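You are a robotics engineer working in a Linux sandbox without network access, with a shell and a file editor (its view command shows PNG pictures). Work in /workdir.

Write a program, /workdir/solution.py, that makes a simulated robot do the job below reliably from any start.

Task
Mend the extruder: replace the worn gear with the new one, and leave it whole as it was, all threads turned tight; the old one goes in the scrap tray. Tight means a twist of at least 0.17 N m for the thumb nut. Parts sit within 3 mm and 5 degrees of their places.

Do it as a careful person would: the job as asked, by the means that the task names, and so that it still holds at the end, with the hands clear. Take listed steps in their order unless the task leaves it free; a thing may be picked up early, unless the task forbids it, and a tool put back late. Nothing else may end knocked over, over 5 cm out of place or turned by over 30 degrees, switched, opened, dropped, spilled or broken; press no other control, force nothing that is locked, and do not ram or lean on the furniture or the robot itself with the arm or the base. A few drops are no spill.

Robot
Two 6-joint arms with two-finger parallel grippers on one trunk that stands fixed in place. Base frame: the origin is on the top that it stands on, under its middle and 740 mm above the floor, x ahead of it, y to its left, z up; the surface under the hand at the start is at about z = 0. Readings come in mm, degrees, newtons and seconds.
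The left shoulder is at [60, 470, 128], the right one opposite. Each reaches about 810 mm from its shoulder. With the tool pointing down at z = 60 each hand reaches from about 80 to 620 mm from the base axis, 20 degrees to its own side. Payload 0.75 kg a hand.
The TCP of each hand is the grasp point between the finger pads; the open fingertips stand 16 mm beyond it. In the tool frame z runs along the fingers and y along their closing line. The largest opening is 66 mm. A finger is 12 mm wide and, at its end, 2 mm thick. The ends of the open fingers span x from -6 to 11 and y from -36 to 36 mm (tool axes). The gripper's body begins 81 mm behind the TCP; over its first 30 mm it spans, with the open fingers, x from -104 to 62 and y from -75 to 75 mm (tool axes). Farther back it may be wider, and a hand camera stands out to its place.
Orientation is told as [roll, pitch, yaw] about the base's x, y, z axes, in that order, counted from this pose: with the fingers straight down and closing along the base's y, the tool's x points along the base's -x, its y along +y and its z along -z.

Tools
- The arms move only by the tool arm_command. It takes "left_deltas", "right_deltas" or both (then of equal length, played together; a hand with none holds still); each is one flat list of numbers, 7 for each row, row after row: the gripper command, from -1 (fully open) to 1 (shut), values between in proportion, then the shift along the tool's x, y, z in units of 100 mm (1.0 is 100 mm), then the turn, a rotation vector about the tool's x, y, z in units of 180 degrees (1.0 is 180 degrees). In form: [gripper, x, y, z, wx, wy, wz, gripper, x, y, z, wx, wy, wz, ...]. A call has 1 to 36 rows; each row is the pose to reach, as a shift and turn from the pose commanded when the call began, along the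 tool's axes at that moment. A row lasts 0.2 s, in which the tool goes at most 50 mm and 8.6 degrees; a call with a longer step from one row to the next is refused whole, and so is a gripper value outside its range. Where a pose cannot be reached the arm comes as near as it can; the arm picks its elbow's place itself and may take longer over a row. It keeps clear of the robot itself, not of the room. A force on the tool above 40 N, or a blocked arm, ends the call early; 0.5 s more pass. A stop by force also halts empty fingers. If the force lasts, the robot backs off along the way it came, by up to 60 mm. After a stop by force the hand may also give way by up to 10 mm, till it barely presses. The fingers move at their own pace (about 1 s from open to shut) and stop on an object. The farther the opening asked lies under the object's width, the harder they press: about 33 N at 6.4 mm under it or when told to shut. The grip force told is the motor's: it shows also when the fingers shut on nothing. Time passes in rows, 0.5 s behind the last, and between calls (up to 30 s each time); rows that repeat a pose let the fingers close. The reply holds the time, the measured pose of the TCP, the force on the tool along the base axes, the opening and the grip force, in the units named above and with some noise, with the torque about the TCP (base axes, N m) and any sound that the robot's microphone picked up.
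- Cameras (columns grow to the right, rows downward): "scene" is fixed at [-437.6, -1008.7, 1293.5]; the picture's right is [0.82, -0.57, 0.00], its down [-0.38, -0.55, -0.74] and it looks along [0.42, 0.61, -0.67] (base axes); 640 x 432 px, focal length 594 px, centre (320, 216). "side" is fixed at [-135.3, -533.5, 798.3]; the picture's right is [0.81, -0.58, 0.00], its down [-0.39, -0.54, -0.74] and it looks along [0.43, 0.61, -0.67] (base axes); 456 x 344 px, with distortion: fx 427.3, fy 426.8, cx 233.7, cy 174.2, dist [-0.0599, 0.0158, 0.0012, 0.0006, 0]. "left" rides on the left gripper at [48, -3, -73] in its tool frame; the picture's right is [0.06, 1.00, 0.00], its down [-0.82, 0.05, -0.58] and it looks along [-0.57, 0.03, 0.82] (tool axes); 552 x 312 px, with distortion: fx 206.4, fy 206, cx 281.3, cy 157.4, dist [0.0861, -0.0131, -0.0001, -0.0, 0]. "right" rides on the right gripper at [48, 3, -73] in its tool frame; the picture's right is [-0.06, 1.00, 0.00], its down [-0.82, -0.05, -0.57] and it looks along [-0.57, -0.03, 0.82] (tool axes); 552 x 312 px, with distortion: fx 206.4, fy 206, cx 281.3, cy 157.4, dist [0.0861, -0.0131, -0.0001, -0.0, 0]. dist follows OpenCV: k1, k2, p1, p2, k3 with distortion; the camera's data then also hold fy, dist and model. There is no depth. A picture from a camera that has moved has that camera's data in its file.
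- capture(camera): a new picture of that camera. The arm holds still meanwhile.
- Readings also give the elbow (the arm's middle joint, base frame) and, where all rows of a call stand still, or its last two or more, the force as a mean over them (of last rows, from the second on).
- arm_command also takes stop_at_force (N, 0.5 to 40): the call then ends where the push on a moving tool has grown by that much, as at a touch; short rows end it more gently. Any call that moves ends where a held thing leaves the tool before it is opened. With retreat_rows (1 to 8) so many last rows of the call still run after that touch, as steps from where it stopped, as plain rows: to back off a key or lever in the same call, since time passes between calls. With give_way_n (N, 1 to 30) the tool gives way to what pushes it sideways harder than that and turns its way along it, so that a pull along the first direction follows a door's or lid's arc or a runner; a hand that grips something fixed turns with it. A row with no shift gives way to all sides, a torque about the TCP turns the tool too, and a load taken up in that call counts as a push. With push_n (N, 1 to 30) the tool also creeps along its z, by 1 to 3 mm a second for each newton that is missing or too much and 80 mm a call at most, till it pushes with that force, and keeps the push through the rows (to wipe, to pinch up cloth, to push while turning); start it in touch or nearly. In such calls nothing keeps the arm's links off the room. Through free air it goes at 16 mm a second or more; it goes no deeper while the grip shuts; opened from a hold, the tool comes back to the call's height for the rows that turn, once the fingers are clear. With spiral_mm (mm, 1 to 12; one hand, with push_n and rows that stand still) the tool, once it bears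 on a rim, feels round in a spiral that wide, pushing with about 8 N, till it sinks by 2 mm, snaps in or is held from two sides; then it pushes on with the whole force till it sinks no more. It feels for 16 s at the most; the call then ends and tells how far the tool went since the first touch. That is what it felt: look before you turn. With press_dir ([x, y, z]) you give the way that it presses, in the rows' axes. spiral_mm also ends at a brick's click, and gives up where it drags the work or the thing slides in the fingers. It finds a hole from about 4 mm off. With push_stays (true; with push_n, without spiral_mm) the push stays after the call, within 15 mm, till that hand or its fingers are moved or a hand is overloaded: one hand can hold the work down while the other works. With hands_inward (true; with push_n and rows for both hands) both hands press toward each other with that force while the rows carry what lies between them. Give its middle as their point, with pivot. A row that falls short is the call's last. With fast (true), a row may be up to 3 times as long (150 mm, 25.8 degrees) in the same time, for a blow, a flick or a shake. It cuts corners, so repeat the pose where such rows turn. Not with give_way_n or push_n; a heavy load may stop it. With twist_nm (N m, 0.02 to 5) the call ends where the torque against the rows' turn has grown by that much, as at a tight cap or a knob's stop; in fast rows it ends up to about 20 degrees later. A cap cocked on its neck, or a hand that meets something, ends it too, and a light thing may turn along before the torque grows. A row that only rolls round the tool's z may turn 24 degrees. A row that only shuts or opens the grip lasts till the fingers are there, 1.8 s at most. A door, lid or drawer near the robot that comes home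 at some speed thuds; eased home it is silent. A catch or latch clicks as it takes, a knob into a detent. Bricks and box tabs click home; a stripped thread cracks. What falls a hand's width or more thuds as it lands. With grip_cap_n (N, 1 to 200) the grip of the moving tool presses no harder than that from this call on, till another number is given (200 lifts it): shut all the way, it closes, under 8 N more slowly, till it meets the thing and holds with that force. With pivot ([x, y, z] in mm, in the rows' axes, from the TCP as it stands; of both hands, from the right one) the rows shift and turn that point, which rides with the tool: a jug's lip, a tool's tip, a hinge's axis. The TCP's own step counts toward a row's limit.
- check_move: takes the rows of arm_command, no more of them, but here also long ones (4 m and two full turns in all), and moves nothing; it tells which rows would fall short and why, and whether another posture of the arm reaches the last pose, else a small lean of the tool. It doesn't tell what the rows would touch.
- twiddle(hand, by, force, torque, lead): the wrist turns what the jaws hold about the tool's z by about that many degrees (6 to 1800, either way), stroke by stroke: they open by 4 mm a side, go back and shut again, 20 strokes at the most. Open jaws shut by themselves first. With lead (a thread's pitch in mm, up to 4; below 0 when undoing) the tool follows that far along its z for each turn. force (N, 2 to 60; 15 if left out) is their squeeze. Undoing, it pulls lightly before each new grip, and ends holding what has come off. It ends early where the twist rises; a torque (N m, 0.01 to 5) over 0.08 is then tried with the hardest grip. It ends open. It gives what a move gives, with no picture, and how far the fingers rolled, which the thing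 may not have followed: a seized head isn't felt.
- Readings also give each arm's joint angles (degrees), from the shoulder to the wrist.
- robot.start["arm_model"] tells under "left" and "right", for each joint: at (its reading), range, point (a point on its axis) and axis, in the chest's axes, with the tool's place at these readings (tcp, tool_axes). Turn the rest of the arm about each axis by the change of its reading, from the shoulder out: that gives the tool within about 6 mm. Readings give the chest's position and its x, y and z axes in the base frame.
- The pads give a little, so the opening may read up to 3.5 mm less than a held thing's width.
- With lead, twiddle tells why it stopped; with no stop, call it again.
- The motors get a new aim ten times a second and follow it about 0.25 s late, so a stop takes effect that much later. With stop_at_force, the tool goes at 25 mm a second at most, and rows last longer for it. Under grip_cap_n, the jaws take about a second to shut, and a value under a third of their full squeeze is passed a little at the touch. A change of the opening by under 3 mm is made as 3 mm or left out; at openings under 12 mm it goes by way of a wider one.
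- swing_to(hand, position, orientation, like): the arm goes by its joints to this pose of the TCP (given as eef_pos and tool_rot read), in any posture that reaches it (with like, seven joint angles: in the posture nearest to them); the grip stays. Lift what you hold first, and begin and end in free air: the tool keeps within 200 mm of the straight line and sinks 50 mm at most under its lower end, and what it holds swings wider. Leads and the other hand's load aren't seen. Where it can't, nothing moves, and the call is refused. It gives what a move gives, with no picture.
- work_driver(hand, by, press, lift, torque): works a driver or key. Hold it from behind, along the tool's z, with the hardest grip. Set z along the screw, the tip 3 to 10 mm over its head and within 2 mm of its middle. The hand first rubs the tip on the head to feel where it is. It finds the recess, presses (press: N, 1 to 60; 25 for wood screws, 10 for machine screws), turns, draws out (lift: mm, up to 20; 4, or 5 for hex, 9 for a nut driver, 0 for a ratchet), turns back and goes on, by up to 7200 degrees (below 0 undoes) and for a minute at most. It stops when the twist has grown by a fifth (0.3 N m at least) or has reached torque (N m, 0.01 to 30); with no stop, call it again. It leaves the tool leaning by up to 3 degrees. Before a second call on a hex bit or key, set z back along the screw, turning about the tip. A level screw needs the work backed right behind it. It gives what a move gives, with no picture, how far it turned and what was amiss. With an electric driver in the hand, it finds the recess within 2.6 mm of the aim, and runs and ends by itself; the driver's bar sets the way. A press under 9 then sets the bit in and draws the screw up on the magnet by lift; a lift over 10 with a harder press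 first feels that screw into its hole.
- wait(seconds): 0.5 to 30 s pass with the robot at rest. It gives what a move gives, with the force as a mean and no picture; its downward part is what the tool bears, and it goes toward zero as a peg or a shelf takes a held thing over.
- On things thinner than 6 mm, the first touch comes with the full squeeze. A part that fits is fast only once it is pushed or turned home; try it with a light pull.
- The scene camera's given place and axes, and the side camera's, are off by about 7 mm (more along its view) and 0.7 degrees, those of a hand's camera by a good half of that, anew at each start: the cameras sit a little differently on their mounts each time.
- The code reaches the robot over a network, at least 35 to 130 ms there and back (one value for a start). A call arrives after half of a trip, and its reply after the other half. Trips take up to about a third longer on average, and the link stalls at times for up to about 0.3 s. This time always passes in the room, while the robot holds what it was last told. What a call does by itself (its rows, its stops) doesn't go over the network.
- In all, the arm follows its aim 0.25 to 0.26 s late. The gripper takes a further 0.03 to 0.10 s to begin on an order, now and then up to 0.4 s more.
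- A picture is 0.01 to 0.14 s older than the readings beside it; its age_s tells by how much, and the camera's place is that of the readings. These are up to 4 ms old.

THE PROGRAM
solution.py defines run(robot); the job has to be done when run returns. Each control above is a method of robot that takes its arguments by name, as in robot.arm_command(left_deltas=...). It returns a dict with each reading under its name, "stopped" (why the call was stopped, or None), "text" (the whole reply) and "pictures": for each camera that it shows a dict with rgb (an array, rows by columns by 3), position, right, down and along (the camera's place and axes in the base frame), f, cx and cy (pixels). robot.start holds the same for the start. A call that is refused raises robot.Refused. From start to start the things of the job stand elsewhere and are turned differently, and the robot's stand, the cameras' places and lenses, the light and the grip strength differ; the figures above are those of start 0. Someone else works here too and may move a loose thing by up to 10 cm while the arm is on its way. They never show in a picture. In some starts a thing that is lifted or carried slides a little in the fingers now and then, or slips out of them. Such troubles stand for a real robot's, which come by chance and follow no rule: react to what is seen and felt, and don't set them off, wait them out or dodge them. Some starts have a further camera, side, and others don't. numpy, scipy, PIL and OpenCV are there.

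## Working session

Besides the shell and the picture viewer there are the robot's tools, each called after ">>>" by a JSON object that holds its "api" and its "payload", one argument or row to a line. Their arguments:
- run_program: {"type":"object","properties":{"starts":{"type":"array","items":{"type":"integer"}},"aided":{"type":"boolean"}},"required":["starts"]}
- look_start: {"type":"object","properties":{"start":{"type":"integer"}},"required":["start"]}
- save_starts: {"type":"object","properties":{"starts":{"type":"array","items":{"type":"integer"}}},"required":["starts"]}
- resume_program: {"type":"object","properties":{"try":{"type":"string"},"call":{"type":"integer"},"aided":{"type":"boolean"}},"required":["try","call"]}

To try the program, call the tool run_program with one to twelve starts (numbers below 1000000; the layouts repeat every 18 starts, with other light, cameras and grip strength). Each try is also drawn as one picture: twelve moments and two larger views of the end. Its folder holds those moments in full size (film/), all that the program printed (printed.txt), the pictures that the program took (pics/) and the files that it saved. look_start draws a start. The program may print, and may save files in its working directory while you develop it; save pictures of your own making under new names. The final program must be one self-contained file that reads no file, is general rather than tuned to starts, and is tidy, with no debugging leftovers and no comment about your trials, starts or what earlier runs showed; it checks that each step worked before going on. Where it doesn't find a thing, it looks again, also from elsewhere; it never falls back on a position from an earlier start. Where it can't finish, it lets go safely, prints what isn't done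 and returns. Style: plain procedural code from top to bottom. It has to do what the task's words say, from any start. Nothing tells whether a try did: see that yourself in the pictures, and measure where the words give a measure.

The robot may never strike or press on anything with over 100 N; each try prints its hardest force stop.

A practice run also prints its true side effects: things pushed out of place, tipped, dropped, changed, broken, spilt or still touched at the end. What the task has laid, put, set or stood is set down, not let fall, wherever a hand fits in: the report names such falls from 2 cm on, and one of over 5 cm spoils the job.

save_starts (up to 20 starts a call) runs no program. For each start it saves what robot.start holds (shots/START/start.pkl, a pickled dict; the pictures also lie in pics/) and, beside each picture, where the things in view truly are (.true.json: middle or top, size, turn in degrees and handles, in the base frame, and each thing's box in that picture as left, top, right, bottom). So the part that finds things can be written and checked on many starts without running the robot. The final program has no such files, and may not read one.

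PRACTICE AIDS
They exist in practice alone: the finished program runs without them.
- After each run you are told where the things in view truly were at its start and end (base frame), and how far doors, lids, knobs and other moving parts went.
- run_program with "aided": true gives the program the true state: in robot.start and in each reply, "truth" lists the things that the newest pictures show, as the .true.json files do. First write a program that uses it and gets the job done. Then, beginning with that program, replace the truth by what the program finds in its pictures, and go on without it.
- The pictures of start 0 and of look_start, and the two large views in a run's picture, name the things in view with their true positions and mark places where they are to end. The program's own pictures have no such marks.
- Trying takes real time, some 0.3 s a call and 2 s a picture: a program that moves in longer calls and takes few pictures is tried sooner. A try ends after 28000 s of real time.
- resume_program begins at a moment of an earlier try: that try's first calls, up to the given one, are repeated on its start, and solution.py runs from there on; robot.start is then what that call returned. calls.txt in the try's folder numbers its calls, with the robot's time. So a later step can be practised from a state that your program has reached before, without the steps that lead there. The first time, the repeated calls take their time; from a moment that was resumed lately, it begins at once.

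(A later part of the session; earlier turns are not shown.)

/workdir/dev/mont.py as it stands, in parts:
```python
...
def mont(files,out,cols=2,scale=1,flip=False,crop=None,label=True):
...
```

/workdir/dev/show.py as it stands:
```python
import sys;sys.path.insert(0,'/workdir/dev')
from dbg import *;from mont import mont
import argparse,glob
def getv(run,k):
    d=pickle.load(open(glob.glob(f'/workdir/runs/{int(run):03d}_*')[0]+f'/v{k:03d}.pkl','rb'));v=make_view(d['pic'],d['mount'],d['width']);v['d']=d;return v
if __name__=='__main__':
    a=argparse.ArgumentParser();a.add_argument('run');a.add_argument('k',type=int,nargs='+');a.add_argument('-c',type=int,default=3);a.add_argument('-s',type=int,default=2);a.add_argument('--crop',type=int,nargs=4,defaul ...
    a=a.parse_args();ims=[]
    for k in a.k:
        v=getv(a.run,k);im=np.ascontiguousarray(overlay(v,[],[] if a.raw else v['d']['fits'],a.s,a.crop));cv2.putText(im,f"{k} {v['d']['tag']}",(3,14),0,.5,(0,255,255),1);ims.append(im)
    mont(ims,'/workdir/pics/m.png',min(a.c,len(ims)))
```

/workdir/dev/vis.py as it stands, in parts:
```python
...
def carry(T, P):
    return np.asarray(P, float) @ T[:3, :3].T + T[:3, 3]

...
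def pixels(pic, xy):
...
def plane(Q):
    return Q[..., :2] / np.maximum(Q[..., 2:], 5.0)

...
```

View /workdir/pics/m1.png

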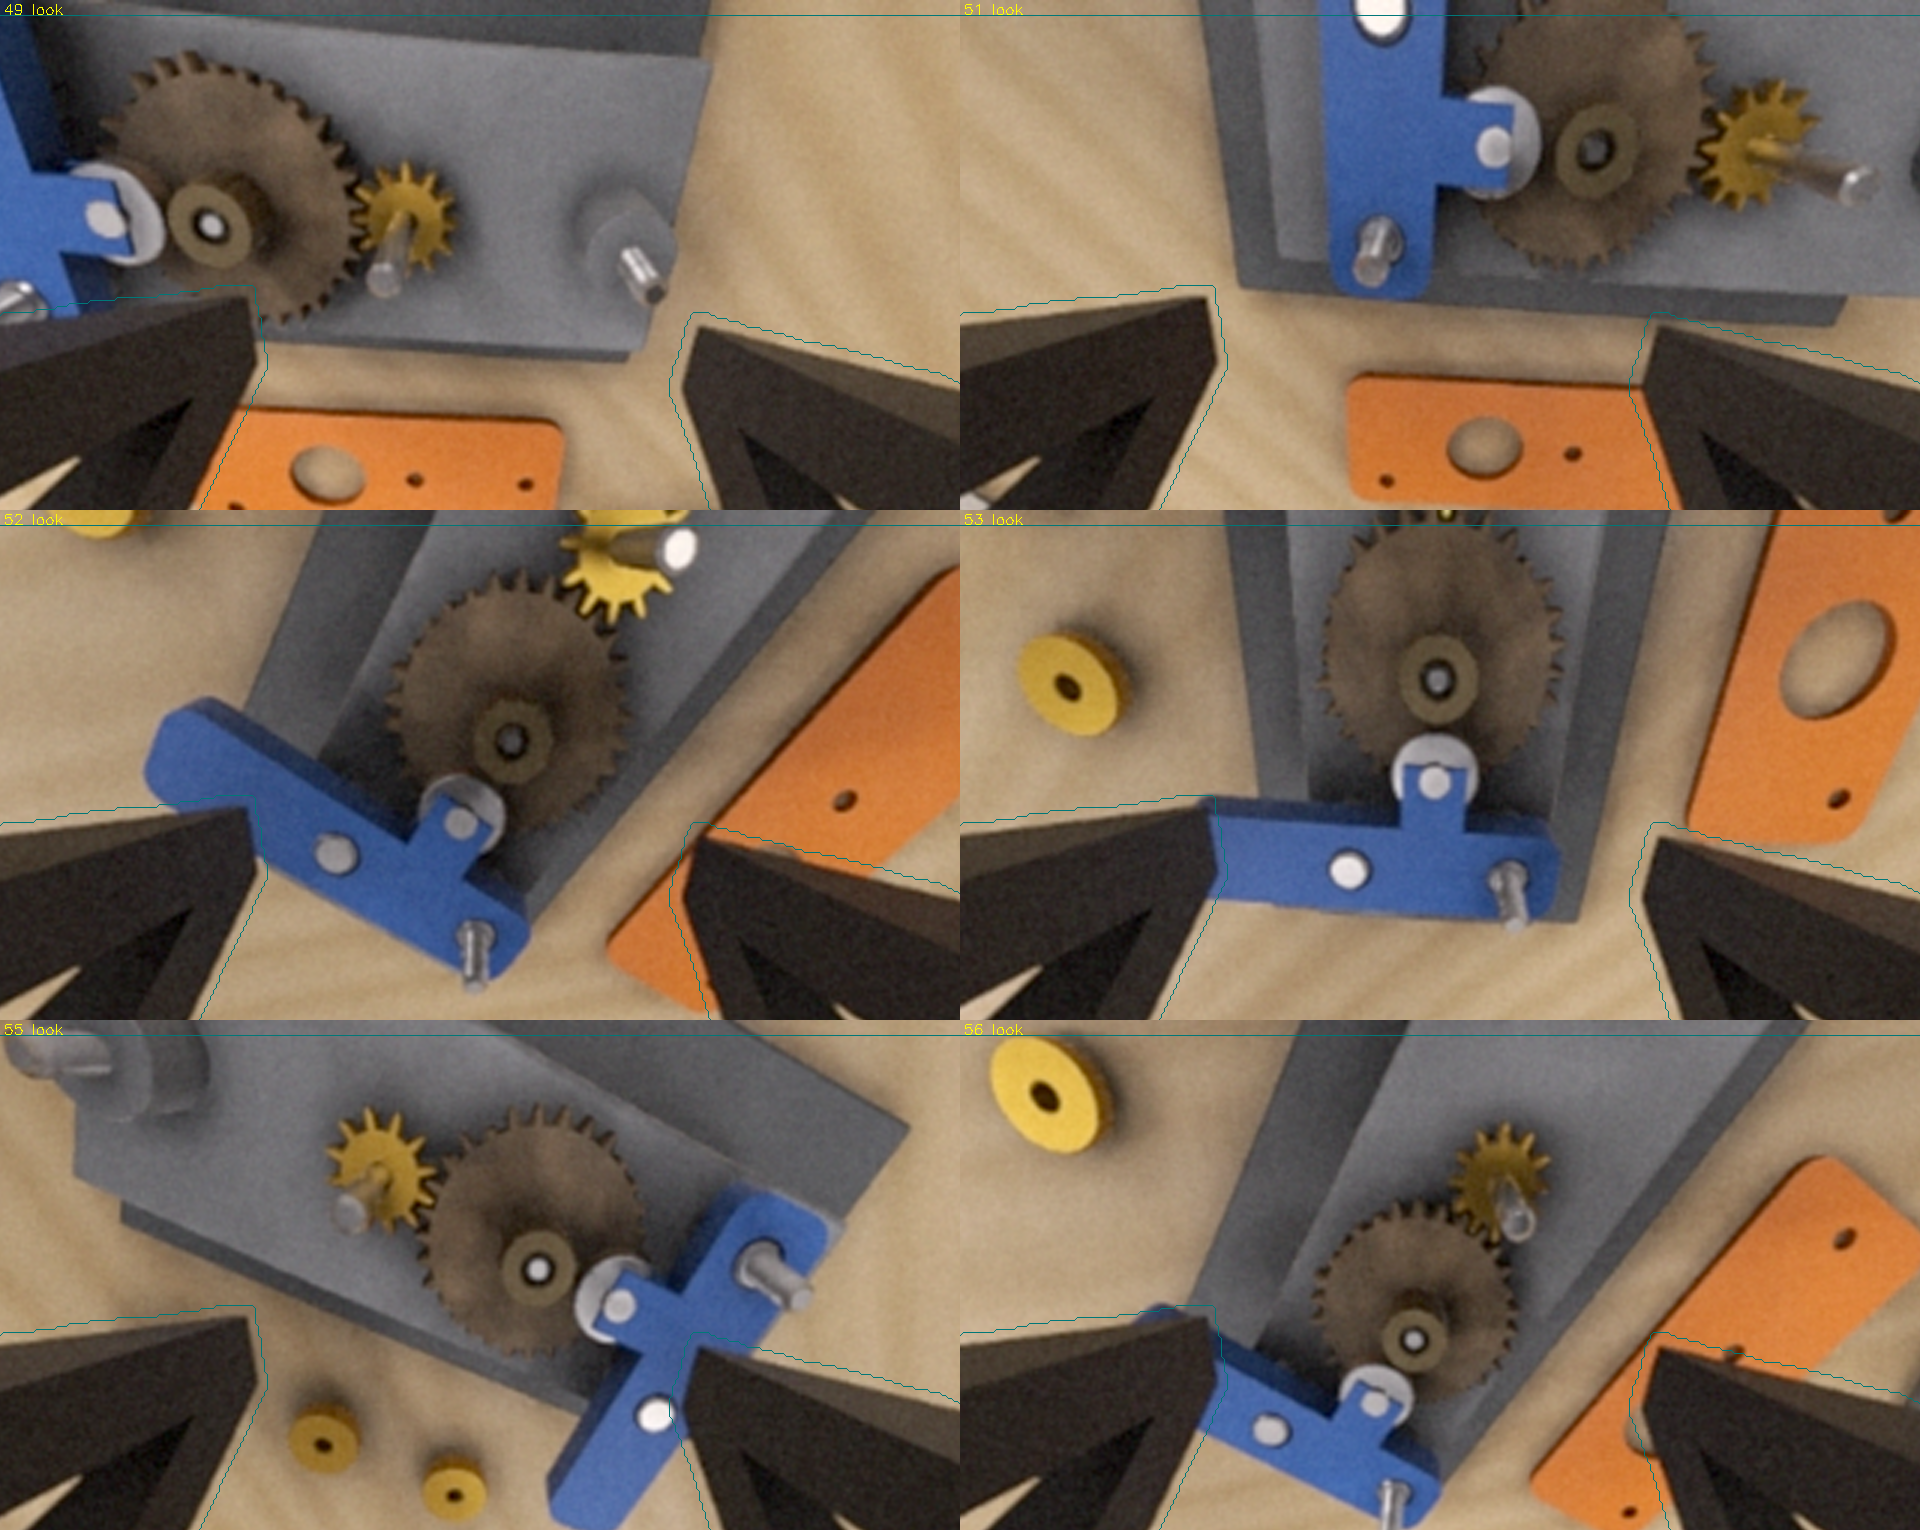

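View /workdir/pics/m.png

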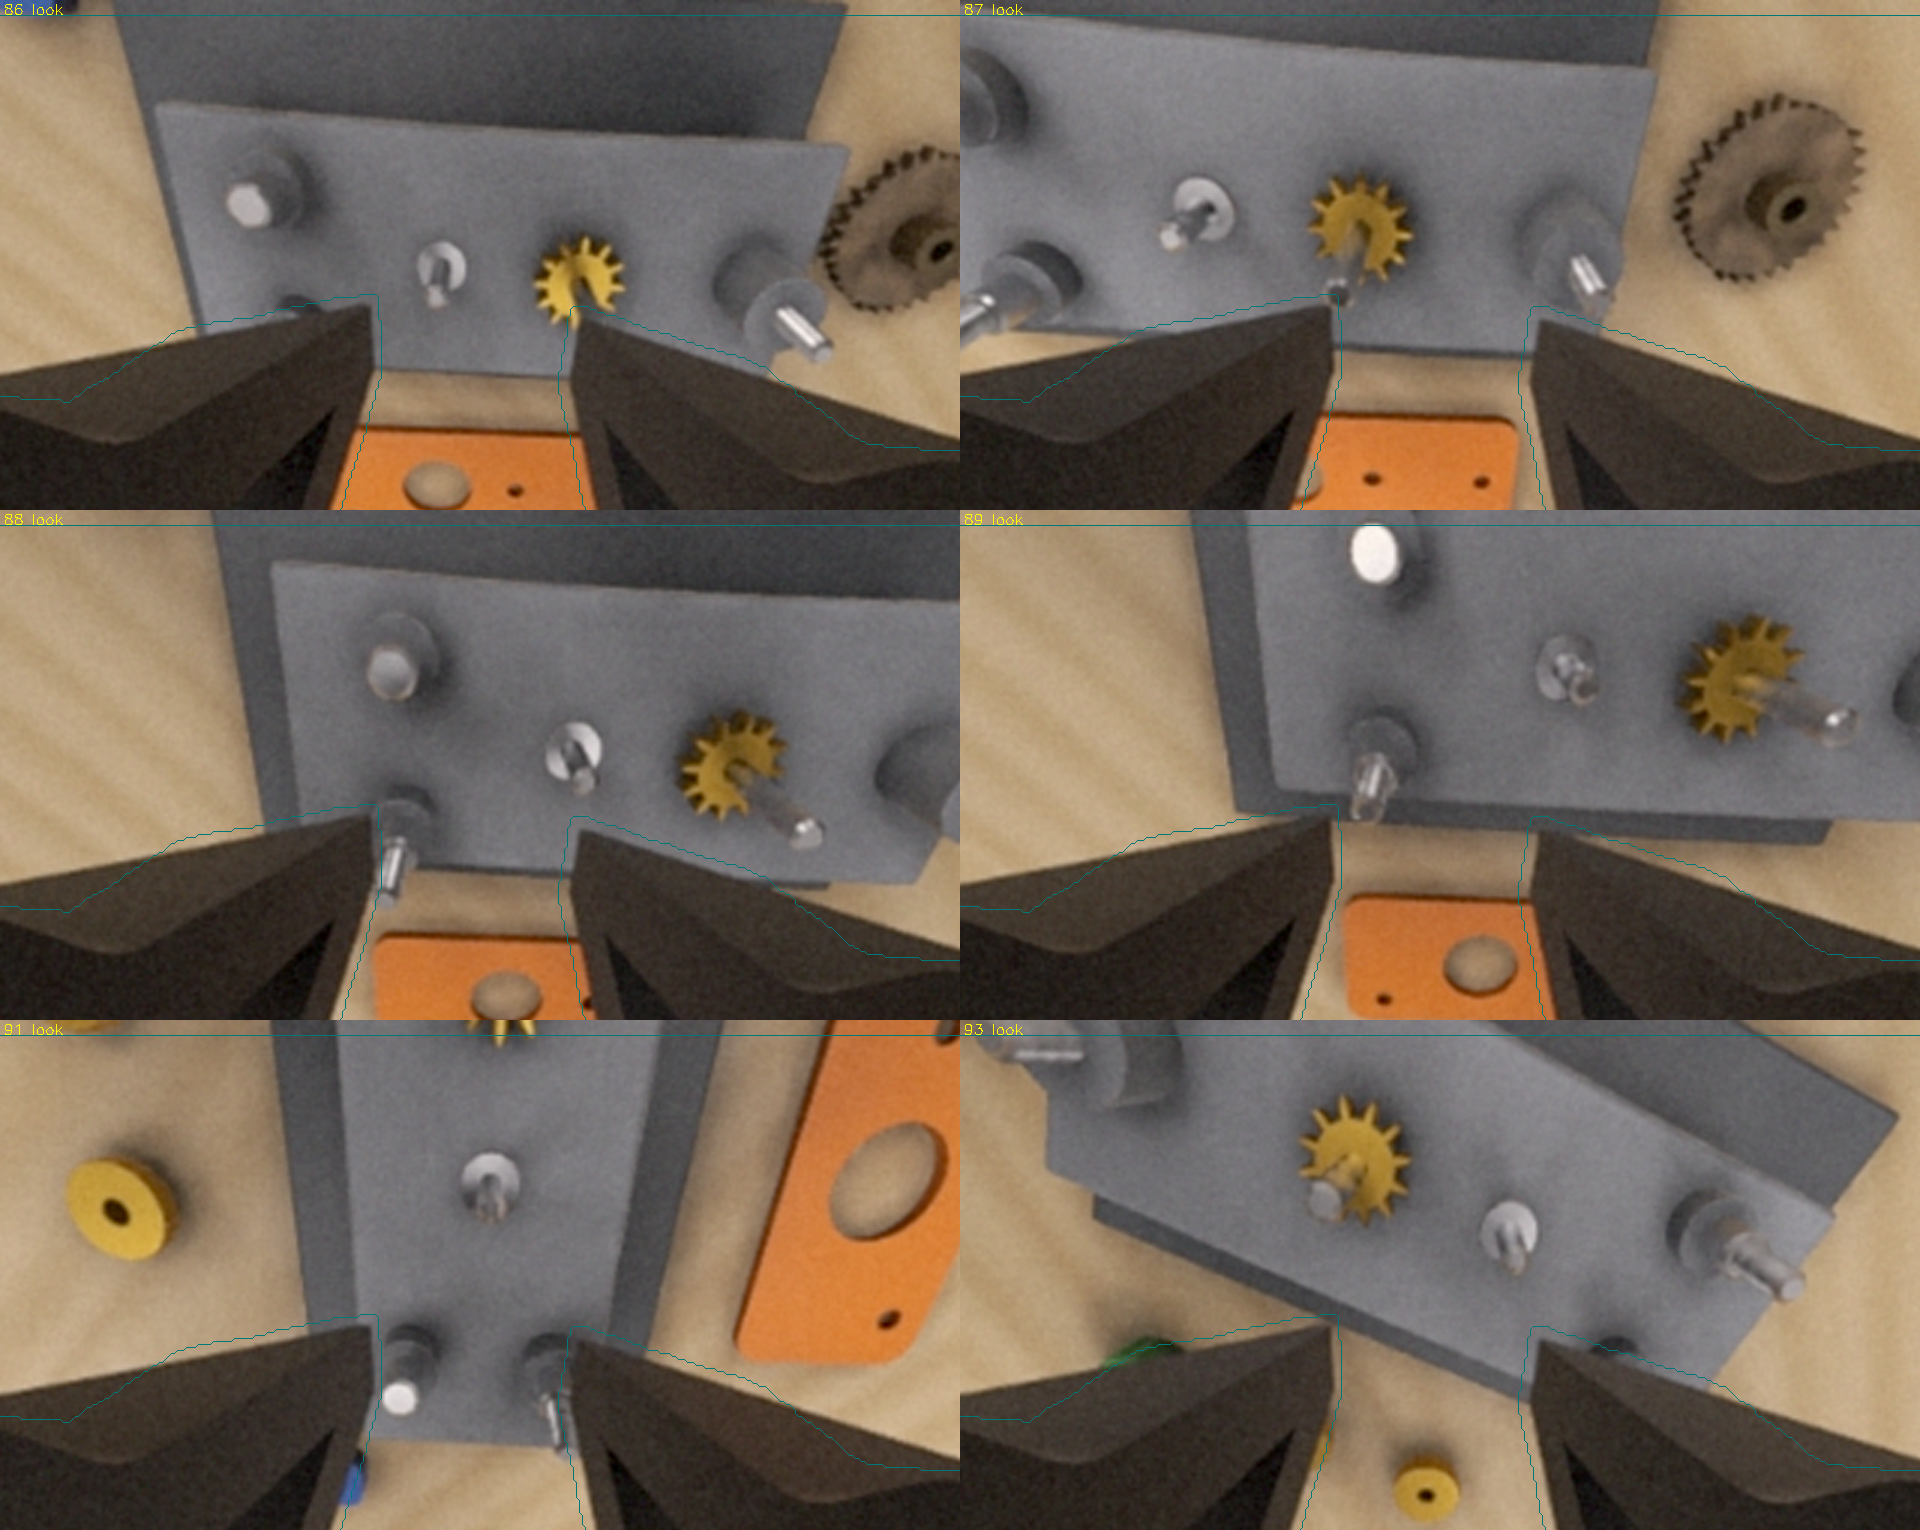

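```bash
cd /workdir && python3 dev/show.py 13 14 16 17 41 42 44 46 60 61 63 65 66 79 80 82 84 -c 4 -s 1 --crop 40 0 520 280 --raw; python3 -c "
import cv2;i=cv2.imread('pics/m.png');print(i.shape)"; sed -n '/v38 look/,/v48 look/p;/v57 look/,/v66 look/p;/v76 look/,/v83 look/p' runs/013_start0/printed.txt | cut -c1-110
```

```text
(1120, 1920, 3)
  v38 look [(0.75, 130)] [-0.5 -0.8  0.3  0.8 -0.4  0. ]
#191 l arm_ tip [ -2.5  -0.9 125. ] F [0.9, -0.7, -4.7] Mz -0.04 w 64.3 0.0   
#192 l arm_ tip [-11.2  -1.8 109.1] F [5.7, -11.6, 1.1] Mz 0.01 w 64.3 0.2   
  v39 look [(0.84, 228)] [ 0.5  1.  -0.2 -0.8  0.5 -0. ]
#194 l arm_ tip [-10.8   1.4 109.8] F [3.2, -4.9, -2.7] Mz 0.04 w 64.3 0.0   
#195 l arm_ tip [-10.2   1.4 110.4] F [0.1, 0.3, -3.5] Mz 0.03 w 64.3 0.0   
#196 l arm_ tip [-10.2   0.4 110.9] F [1.1, -1.5, -6.2] Mz -0.02 w 64.3 0.0   
#197 l arm_ tip [-10.    0.2 111.2] F [2.4, -2.3, -4.4] Mz -0.04 w 64.3 0.0   
  v40 look [(0.86, 227)] [-0.1 -0.3  0.1 -0.  -0.   0. ]
#199 l arm_ tip [-10.2  -0.4  84.2] F [-0.4, -2.3, 6.1] Mz 0.06 w 64.3 0.1   
#200 l arm_ tip [-9.8 -0.1 75.9] F [-0.2, -0.7, 4.7] Mz 0.03 w 64.3 0.1   
#201 l arm_ tip [-10.2   0.1  75.9] F [-2.5, 4.4, -3.1] Mz 0.02 w 64.3 0.1   
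#202 l arm_ tip [-10.6   0.2  77.2] F [-1.2, 3.4, -4.1] Mz 0.02 w 64.3 0.1   
#203 l arm_ tip [-10.2   0.2  77.3] F [1.5, -2.6, 1.1] Mz 0.0 w 64.3 0.1   
  v41 look [(0.77, 183)] [-0.2  0.2  0.1  0.   0.3  0.1]
#205 l arm_ tip [-9.9 -0.6 77.6] F [3.2, -6.2, 2.3] Mz 0.06 w 51.0 32.8   
  v42 look [(0.71, 152)] [ 0.1  0.8 -0.5 -0.4  0.2 -0.4]
#207 l arm_ tip [-12.1   0.5  82.4] F [2.6, -3.6, -8.0] Mz -0.1 w 51.0 33.3   
  v43 look [(0.64, 152)] [ 0.3 -1.3 -5.  -0.5 -0.5 -0.3]
#209 l arm_ tip [-12.7  -0.1 123.4] F [1.0, -1.1, -7.4] Mz -0.05 w 51.0 32.7   
  v44 look [(0.72, 23)] [-0.   0.4  1.3 -0.5 -0.5  0.2]
#211 l arm_ tip [-11.8 104.9 132.9] F [4.6, -4.9, -3.6] Mz 0.03 w 51.0 32.7   
#212 l arm_ tip [-10.4 105.1  23.8] F [1.9, -0.9, 4.0] Mz 0.06 w 51.0 33.4   
#213 l arm_ tip [-10.2 104.6  -4.1] F [-0.2, 0.8, -0.4] Mz -0.01 w 51.0 32.8 {'stop_at_force': 4} stopped in r
  v45 look [(0.4, 18)] [ 0.9 -0.7  1.8 -1.   0.3  0.6]
#215 l arm_ tip [ -9.9 105.4  -4. ] F [1.3, -0.8, -0.8] Mz -0.01 w 63.8 0.0   
#216 l arm_ tip [-13.7 105.   33.5] F [0.3, -0.2, -7.2] Mz 0.06 w 63.8 0.0   
  v46 look [(0.59, 50)] [ 0.7 -0.8  3.  -0.1  0.7  1.2]
#218 l arm_ tip [-13.4 104.6  73.4] F [0.2, 0.5, -7.3] Mz -0.01 w 63.8 0.1   
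  v47 look [(0.72, 68)] [ 0.5 -0.3 -0.1  0.5 -0.4 -0.1]
#220 l arm_ tip [-12.  103.8 126.6] F [0.5, -1.0, -6.1] Mz 0.01 w 63.8 0.2   
#221 l arm_ tip [ -1.1   1.6 125.8] F [-4.6, 8.1, -3.1] Mz -0.01 w 63.8 0.0   
  v48 look [(0.8, 176)] [-0.6  1.2  2.2  1.1 -0.5 -0.4]
  v57 look [(0.81, 166)] [ 0.2  0.7 -0.7 -0.3 -0.4 -0.1]
#241 l arm_ tip [ -1.6   0.1 122.4] F [0.2, -0.2, -6.3] Mz 0.0 w 35.8 0.1   
#242 l arm_ tip [ 41.1 -27.5 112.9] F [-4.7, 11.1, -3.4] Mz -0.06 w 35.8 0.0   
  v58 look [(0.76, 118)] [ 0.3  0.9 -0.  -0.3  0.4  0.2]
#244 l arm_ tip [ 42.2 -31.1 111.7] F [-4.2, 10.7, -2.2] Mz 0.03 w 35.8 0.0   
#245 l arm_ tip [ 42.4 -31.1 111.7] F [-0.2, 0.8, -1.4] Mz 0.02 w 35.8 0.1   
#246 l arm_ tip [ 42.2 -29.5 112. ] F [-1.2, 1.2, -2.2] Mz -0.04 w 35.8 0.0   
  v59 look [(0.79, 118)] [ 0.5 -0.1  0.1 -0.1  0.1  0.1]
#248 l arm_ tip [ 44.7 -29.6  74.3] F [1.6, -1.5, 3.8] Mz -0.01 w 35.8 0.1   
#249 l arm_ tip [ 40.5 -29.4  66.2] F [1.2, -0.8, 3.8] Mz 0.02 w 35.8 0.1   
#250 l arm_ tip [ 40.5 -29.5  66.2] F [0.7, -0.3, -1.6] Mz -0.02 w 35.8 0.1   
#251 l arm_ tip [ 43.2 -30.1  67.9] F [-1.7, 4.6, -3.4] Mz 0.05 w 35.8 0.0   
#252 l arm_ tip [ 42.7 -30.1  67.5] F [1.5, -3.9, -1.7] Mz 0.04 w 35.8 0.2   
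#253 l arm_ tip [ 42.  -30.   67.6] F [2.9, -6.6, -3.1] Mz 0.02 w 35.8 0.1   
  v60 look [(0.67, 152)] [-2.1 -1.   0.3  0.2 -0.4 -0.2]
#255 l arm_ tip [ 41.4 -32.1  67.1] F [5.2, -9.9, 0.4] Mz -0.03 w 16.9 33.1   
  v61 look [(0.65, 163)] [-0.4  0.1  0.2  0.2 -0.2 -0.1]
#257 l arm_ tip [ 41.  -32.   71.8] F [-1.3, -0.9, -6.2] Mz -0.05 w 16.8 32.7   
  v62 look [(0.53, 95)] [ 1.8  0.9 -0.5 -1.   1.5  0.6]
#259 l arm_ tip [ 41.3 -28.2 113.4] F [1.8, -1.3, -7.1] Mz 0.02 w 16.8 33.3   
  v63 look [(0.91, 43)] [ 0.7  1.3  0.8 -0.2 -0.6 -0.6]
#261 l arm_ tip [112.7 -92.4 141.6] F [-5.5, 15.9, -5.1] Mz -0.02 w 16.8 32.9   
#262 l arm_ tip [115.  -92.9  23.2] F [1.4, -2.3, 4.5] Mz 0.01 w 16.8 33.2   
#263 l arm_ tip [112.  -91.7   1.5] F [-3.7, 11.5, -0.5] Mz -0.03 w 16.8 32.7 {'stop_at_force': 4} stopped in 
  v64 look [(0.56, 24)] [-0.4  0.6  0.3  0.3 -0.   0.5]
#265 l arm_ tip [111.2 -92.2   1.8] F [-0.4, -1.8, 0.8] Mz -0.03 w 35.8 0.0   
#266 l arm_ tip [105.7 -93.9  27.8] F [1.0, -1.5, -6.4] Mz -0.06 w 35.8 0.0   
  v65 look [(0.7, 33)] [-3.7 -2.3 -1.2  1.  -1.3  0.5]
#268 l arm_ tip [107.1 -97.2  68.2] F [1.0, -1.3, -5.7] Mz 0.01 w 35.8 0.1   
  v66 look [(0.61, 45)] [ 0.1 -0.2  0.2  0.1  0.1  0.1]
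  v76 look [(0.9, 101)] [-0.6  0.8 -1.7 -0.3 -0.9 -0.5]
#291 l arm_ tip [ -3.1  -1.6 126. ] F [3.5, -9.1, -0.8] Mz -0.01 w 29.8 0.1   
#292 l arm_ tip [  3.   -2.5 115.8] F [-4.8, 8.0, -2.7] Mz 0.02 w 29.8 0.1   
  v77 look [(0.79, 77)] [-1.2 -0.8  0.6  0.   0.   0.2]
#294 l arm_ tip [  6.7  -0.6 110.4] F [-1.7, 1.0, 2.9] Mz 0.0 w 29.8 0.0   
#295 l arm_ tip [  6.9  -0.  110.4] F [2.1, -2.5, -2.4] Mz 0.0 w 29.8 0.0   
#296 l arm_ tip [  6.5   0.2 110.8] F [0.3, 0.0, -5.2] Mz 0.01 w 29.8 0.2   
#297 l arm_ tip [  6.6   0.3 111.2] F [-0.4, -0.3, -4.6] Mz 0.0 w 29.8 0.1   
  v78 look [(0.81, 79)] [ 0.2  0.2  0.  -0.1  0.   0.1]
#299 l arm_ tip [ 7.4 -2.2 77.5] F [0.8, -1.1, 5.8] Mz -0.04 w 29.8 0.1   
#300 l arm_ tip [ 6.8 -2.2 71.3] F [0.7, -0.3, 5.0] Mz 0.04 w 29.8 0.0   
#301 l arm_ tip [ 6.7 -0.3 67. ] F [0.1, -1.0, 2.6] Mz 0.02 w 29.8 0.1   
#302 l arm_ tip [ 6.7  1.5 66.9] F [0.6, -1.8, -2.4] Mz -0.02 w 29.8 0.0   
#303 l arm_ tip [ 6.4  1.3 67.2] F [1.7, -1.7, -5.0] Mz -0.05 w 29.8 0.0   
#304 l arm_ tip [ 6.3  0.9 67.7] F [1.7, -4.1, -4.1] Mz 0.01 w 29.8 0.1   
#305 l arm_ tip [ 6.4  0.2 68. ] F [1.4, -4.5, -3.5] Mz 0.02 w 29.8 0.2   
  v79 look [(0.84, 85)] [0.7 0.4 0.5 0.2 0.6 0.3]
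#307 l arm_ tip [ 6.8  0.7 68.9] F [0.2, 0.0, 0.0] Mz 0.06 w 12.7 33.2   
  v80 look [(0.94, 87)] [ 0.1 -1.1 -0.1  0.7  0.3 -0.4]
#309 l arm_ tip [ 7.1 -0.9 77.8] F [5.4, -9.2, -3.5] Mz 0.01 w 12.7 33.2   
  v81 look [(0.93, 82)] [ 0.5 -0.  -0.3 -0.   0.  -0. ]
#311 l arm_ tip [  2.4  -1.3 117.4] F [-0.3, -1.5, -6.1] Mz -0.03 w 12.7 32.8   
  v82 look [(0.95, 62)] [ 0.9 -0.3 -0.3 -0.3 -0.1  0.3]
#313 l arm_ tip [-130.5   -1.4  140.7] F [3.6, -7.6, -0.1] Mz -0.01 w 12.7 33.2   
#314 l arm_ tip [-129.3   -1.3   37.7] F [1.1, -1.2, 5.0] Mz 0.06 w 12.7 32.6   
#315 l arm_ tip [-129.3   -2.1   11.5] F [0.8, 0.9, -1.9] Mz -0.02 w 12.7 33.2 {'stop_at_force': 4} stopped in
  v83 look [(0.52, 14)] [-1.1  1.3 -1.1  0.4  0.1 -0.1]
```

View /workdir/pics/m.png

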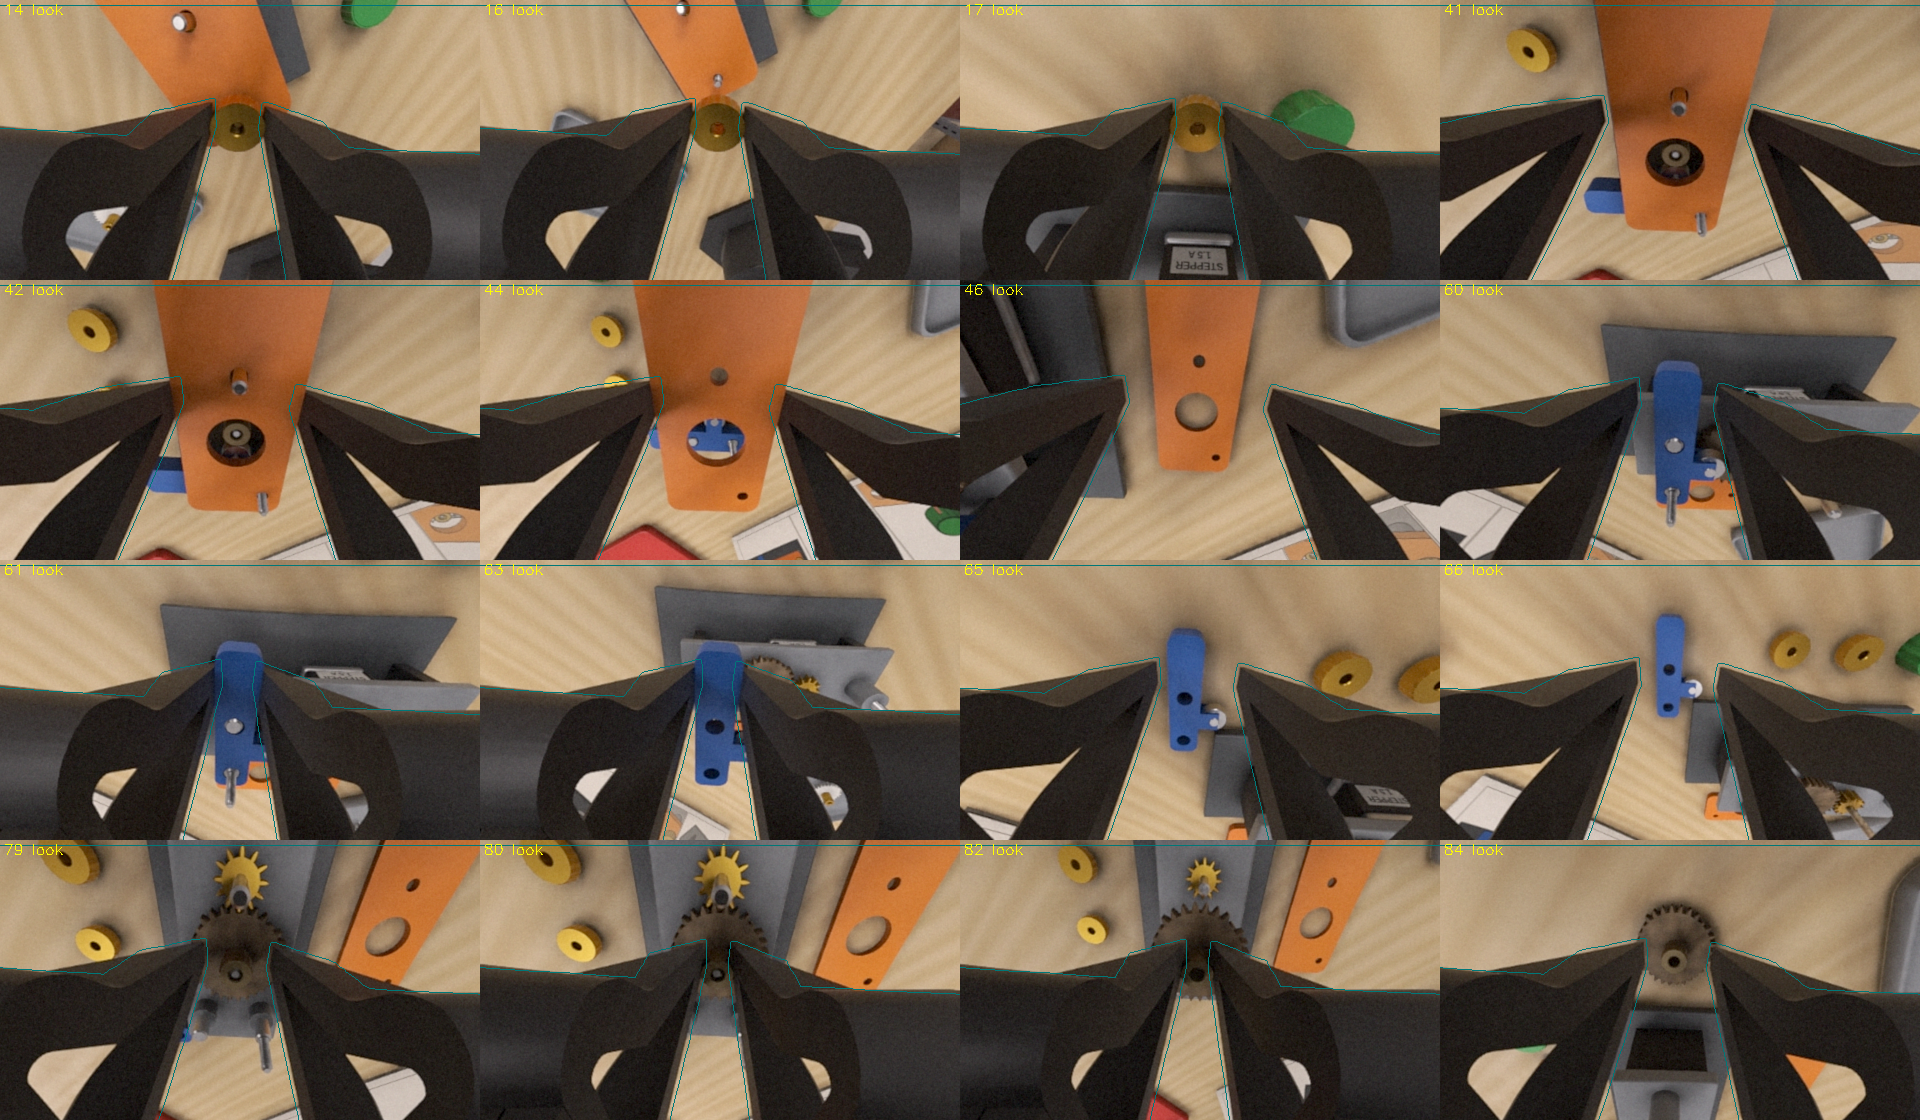

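```bash
cd /workdir && cat > dev/rect.py <<'EOF'
import sys;sys.path.insert(0,'/workdir/dev')
from show import *
def rect(v,T,z,x0,x1,y0,y1,s=10,gamma=.7,grid=5):
    X,Y=np.meshgrid(np.arange(x0,x1,1/s),np.arange(y1,y0,-1/s));P=np.stack([X,Y,0*X+z],-1)
    uv=pixels(v['pic'],plane(carry(T,P))).astype(np.float32)
    im=cv2.remap(v['rgb'],uv[...,0],uv[...,1],cv2.INTER_CUBIC);im=np.ascontiguousarray((255*np.clip(im/255,0,1)**gamma).astype(np.uint8)[...,::-1])
    if grid:
      for x in range(int(np.ceil(x0/grid))*grid,x1,grid):
        for y in range(int(np.ceil(y0/grid))*grid,y1,grid): cv2.circle(im,(int((x-x0)*s),int((y1-y)*s)),1,(0,0,255) if x%10 or y%10 else (0,255,0),-1)
    return im
EOF
cat > dev/t6.py <<'EOF'
from rect import *
ims=[]
for k,z in ((49,65.5),(53,65.5),(55,65.5),(79,65.5),(53,79),(52,79)):
    v=getv(13,k);im=rect(v,v['d']['fits'][0]['T'],z,-40,56,-32,32,9);cv2.putText(im,f'{k} z{z}',(3,14),0,.5,(0,255,255),1);ims.append(im)
mont(ims,'/workdir/pics/m.png',2)
EOF
cd dev && python3 t6.py
```

```text
(no output)
```

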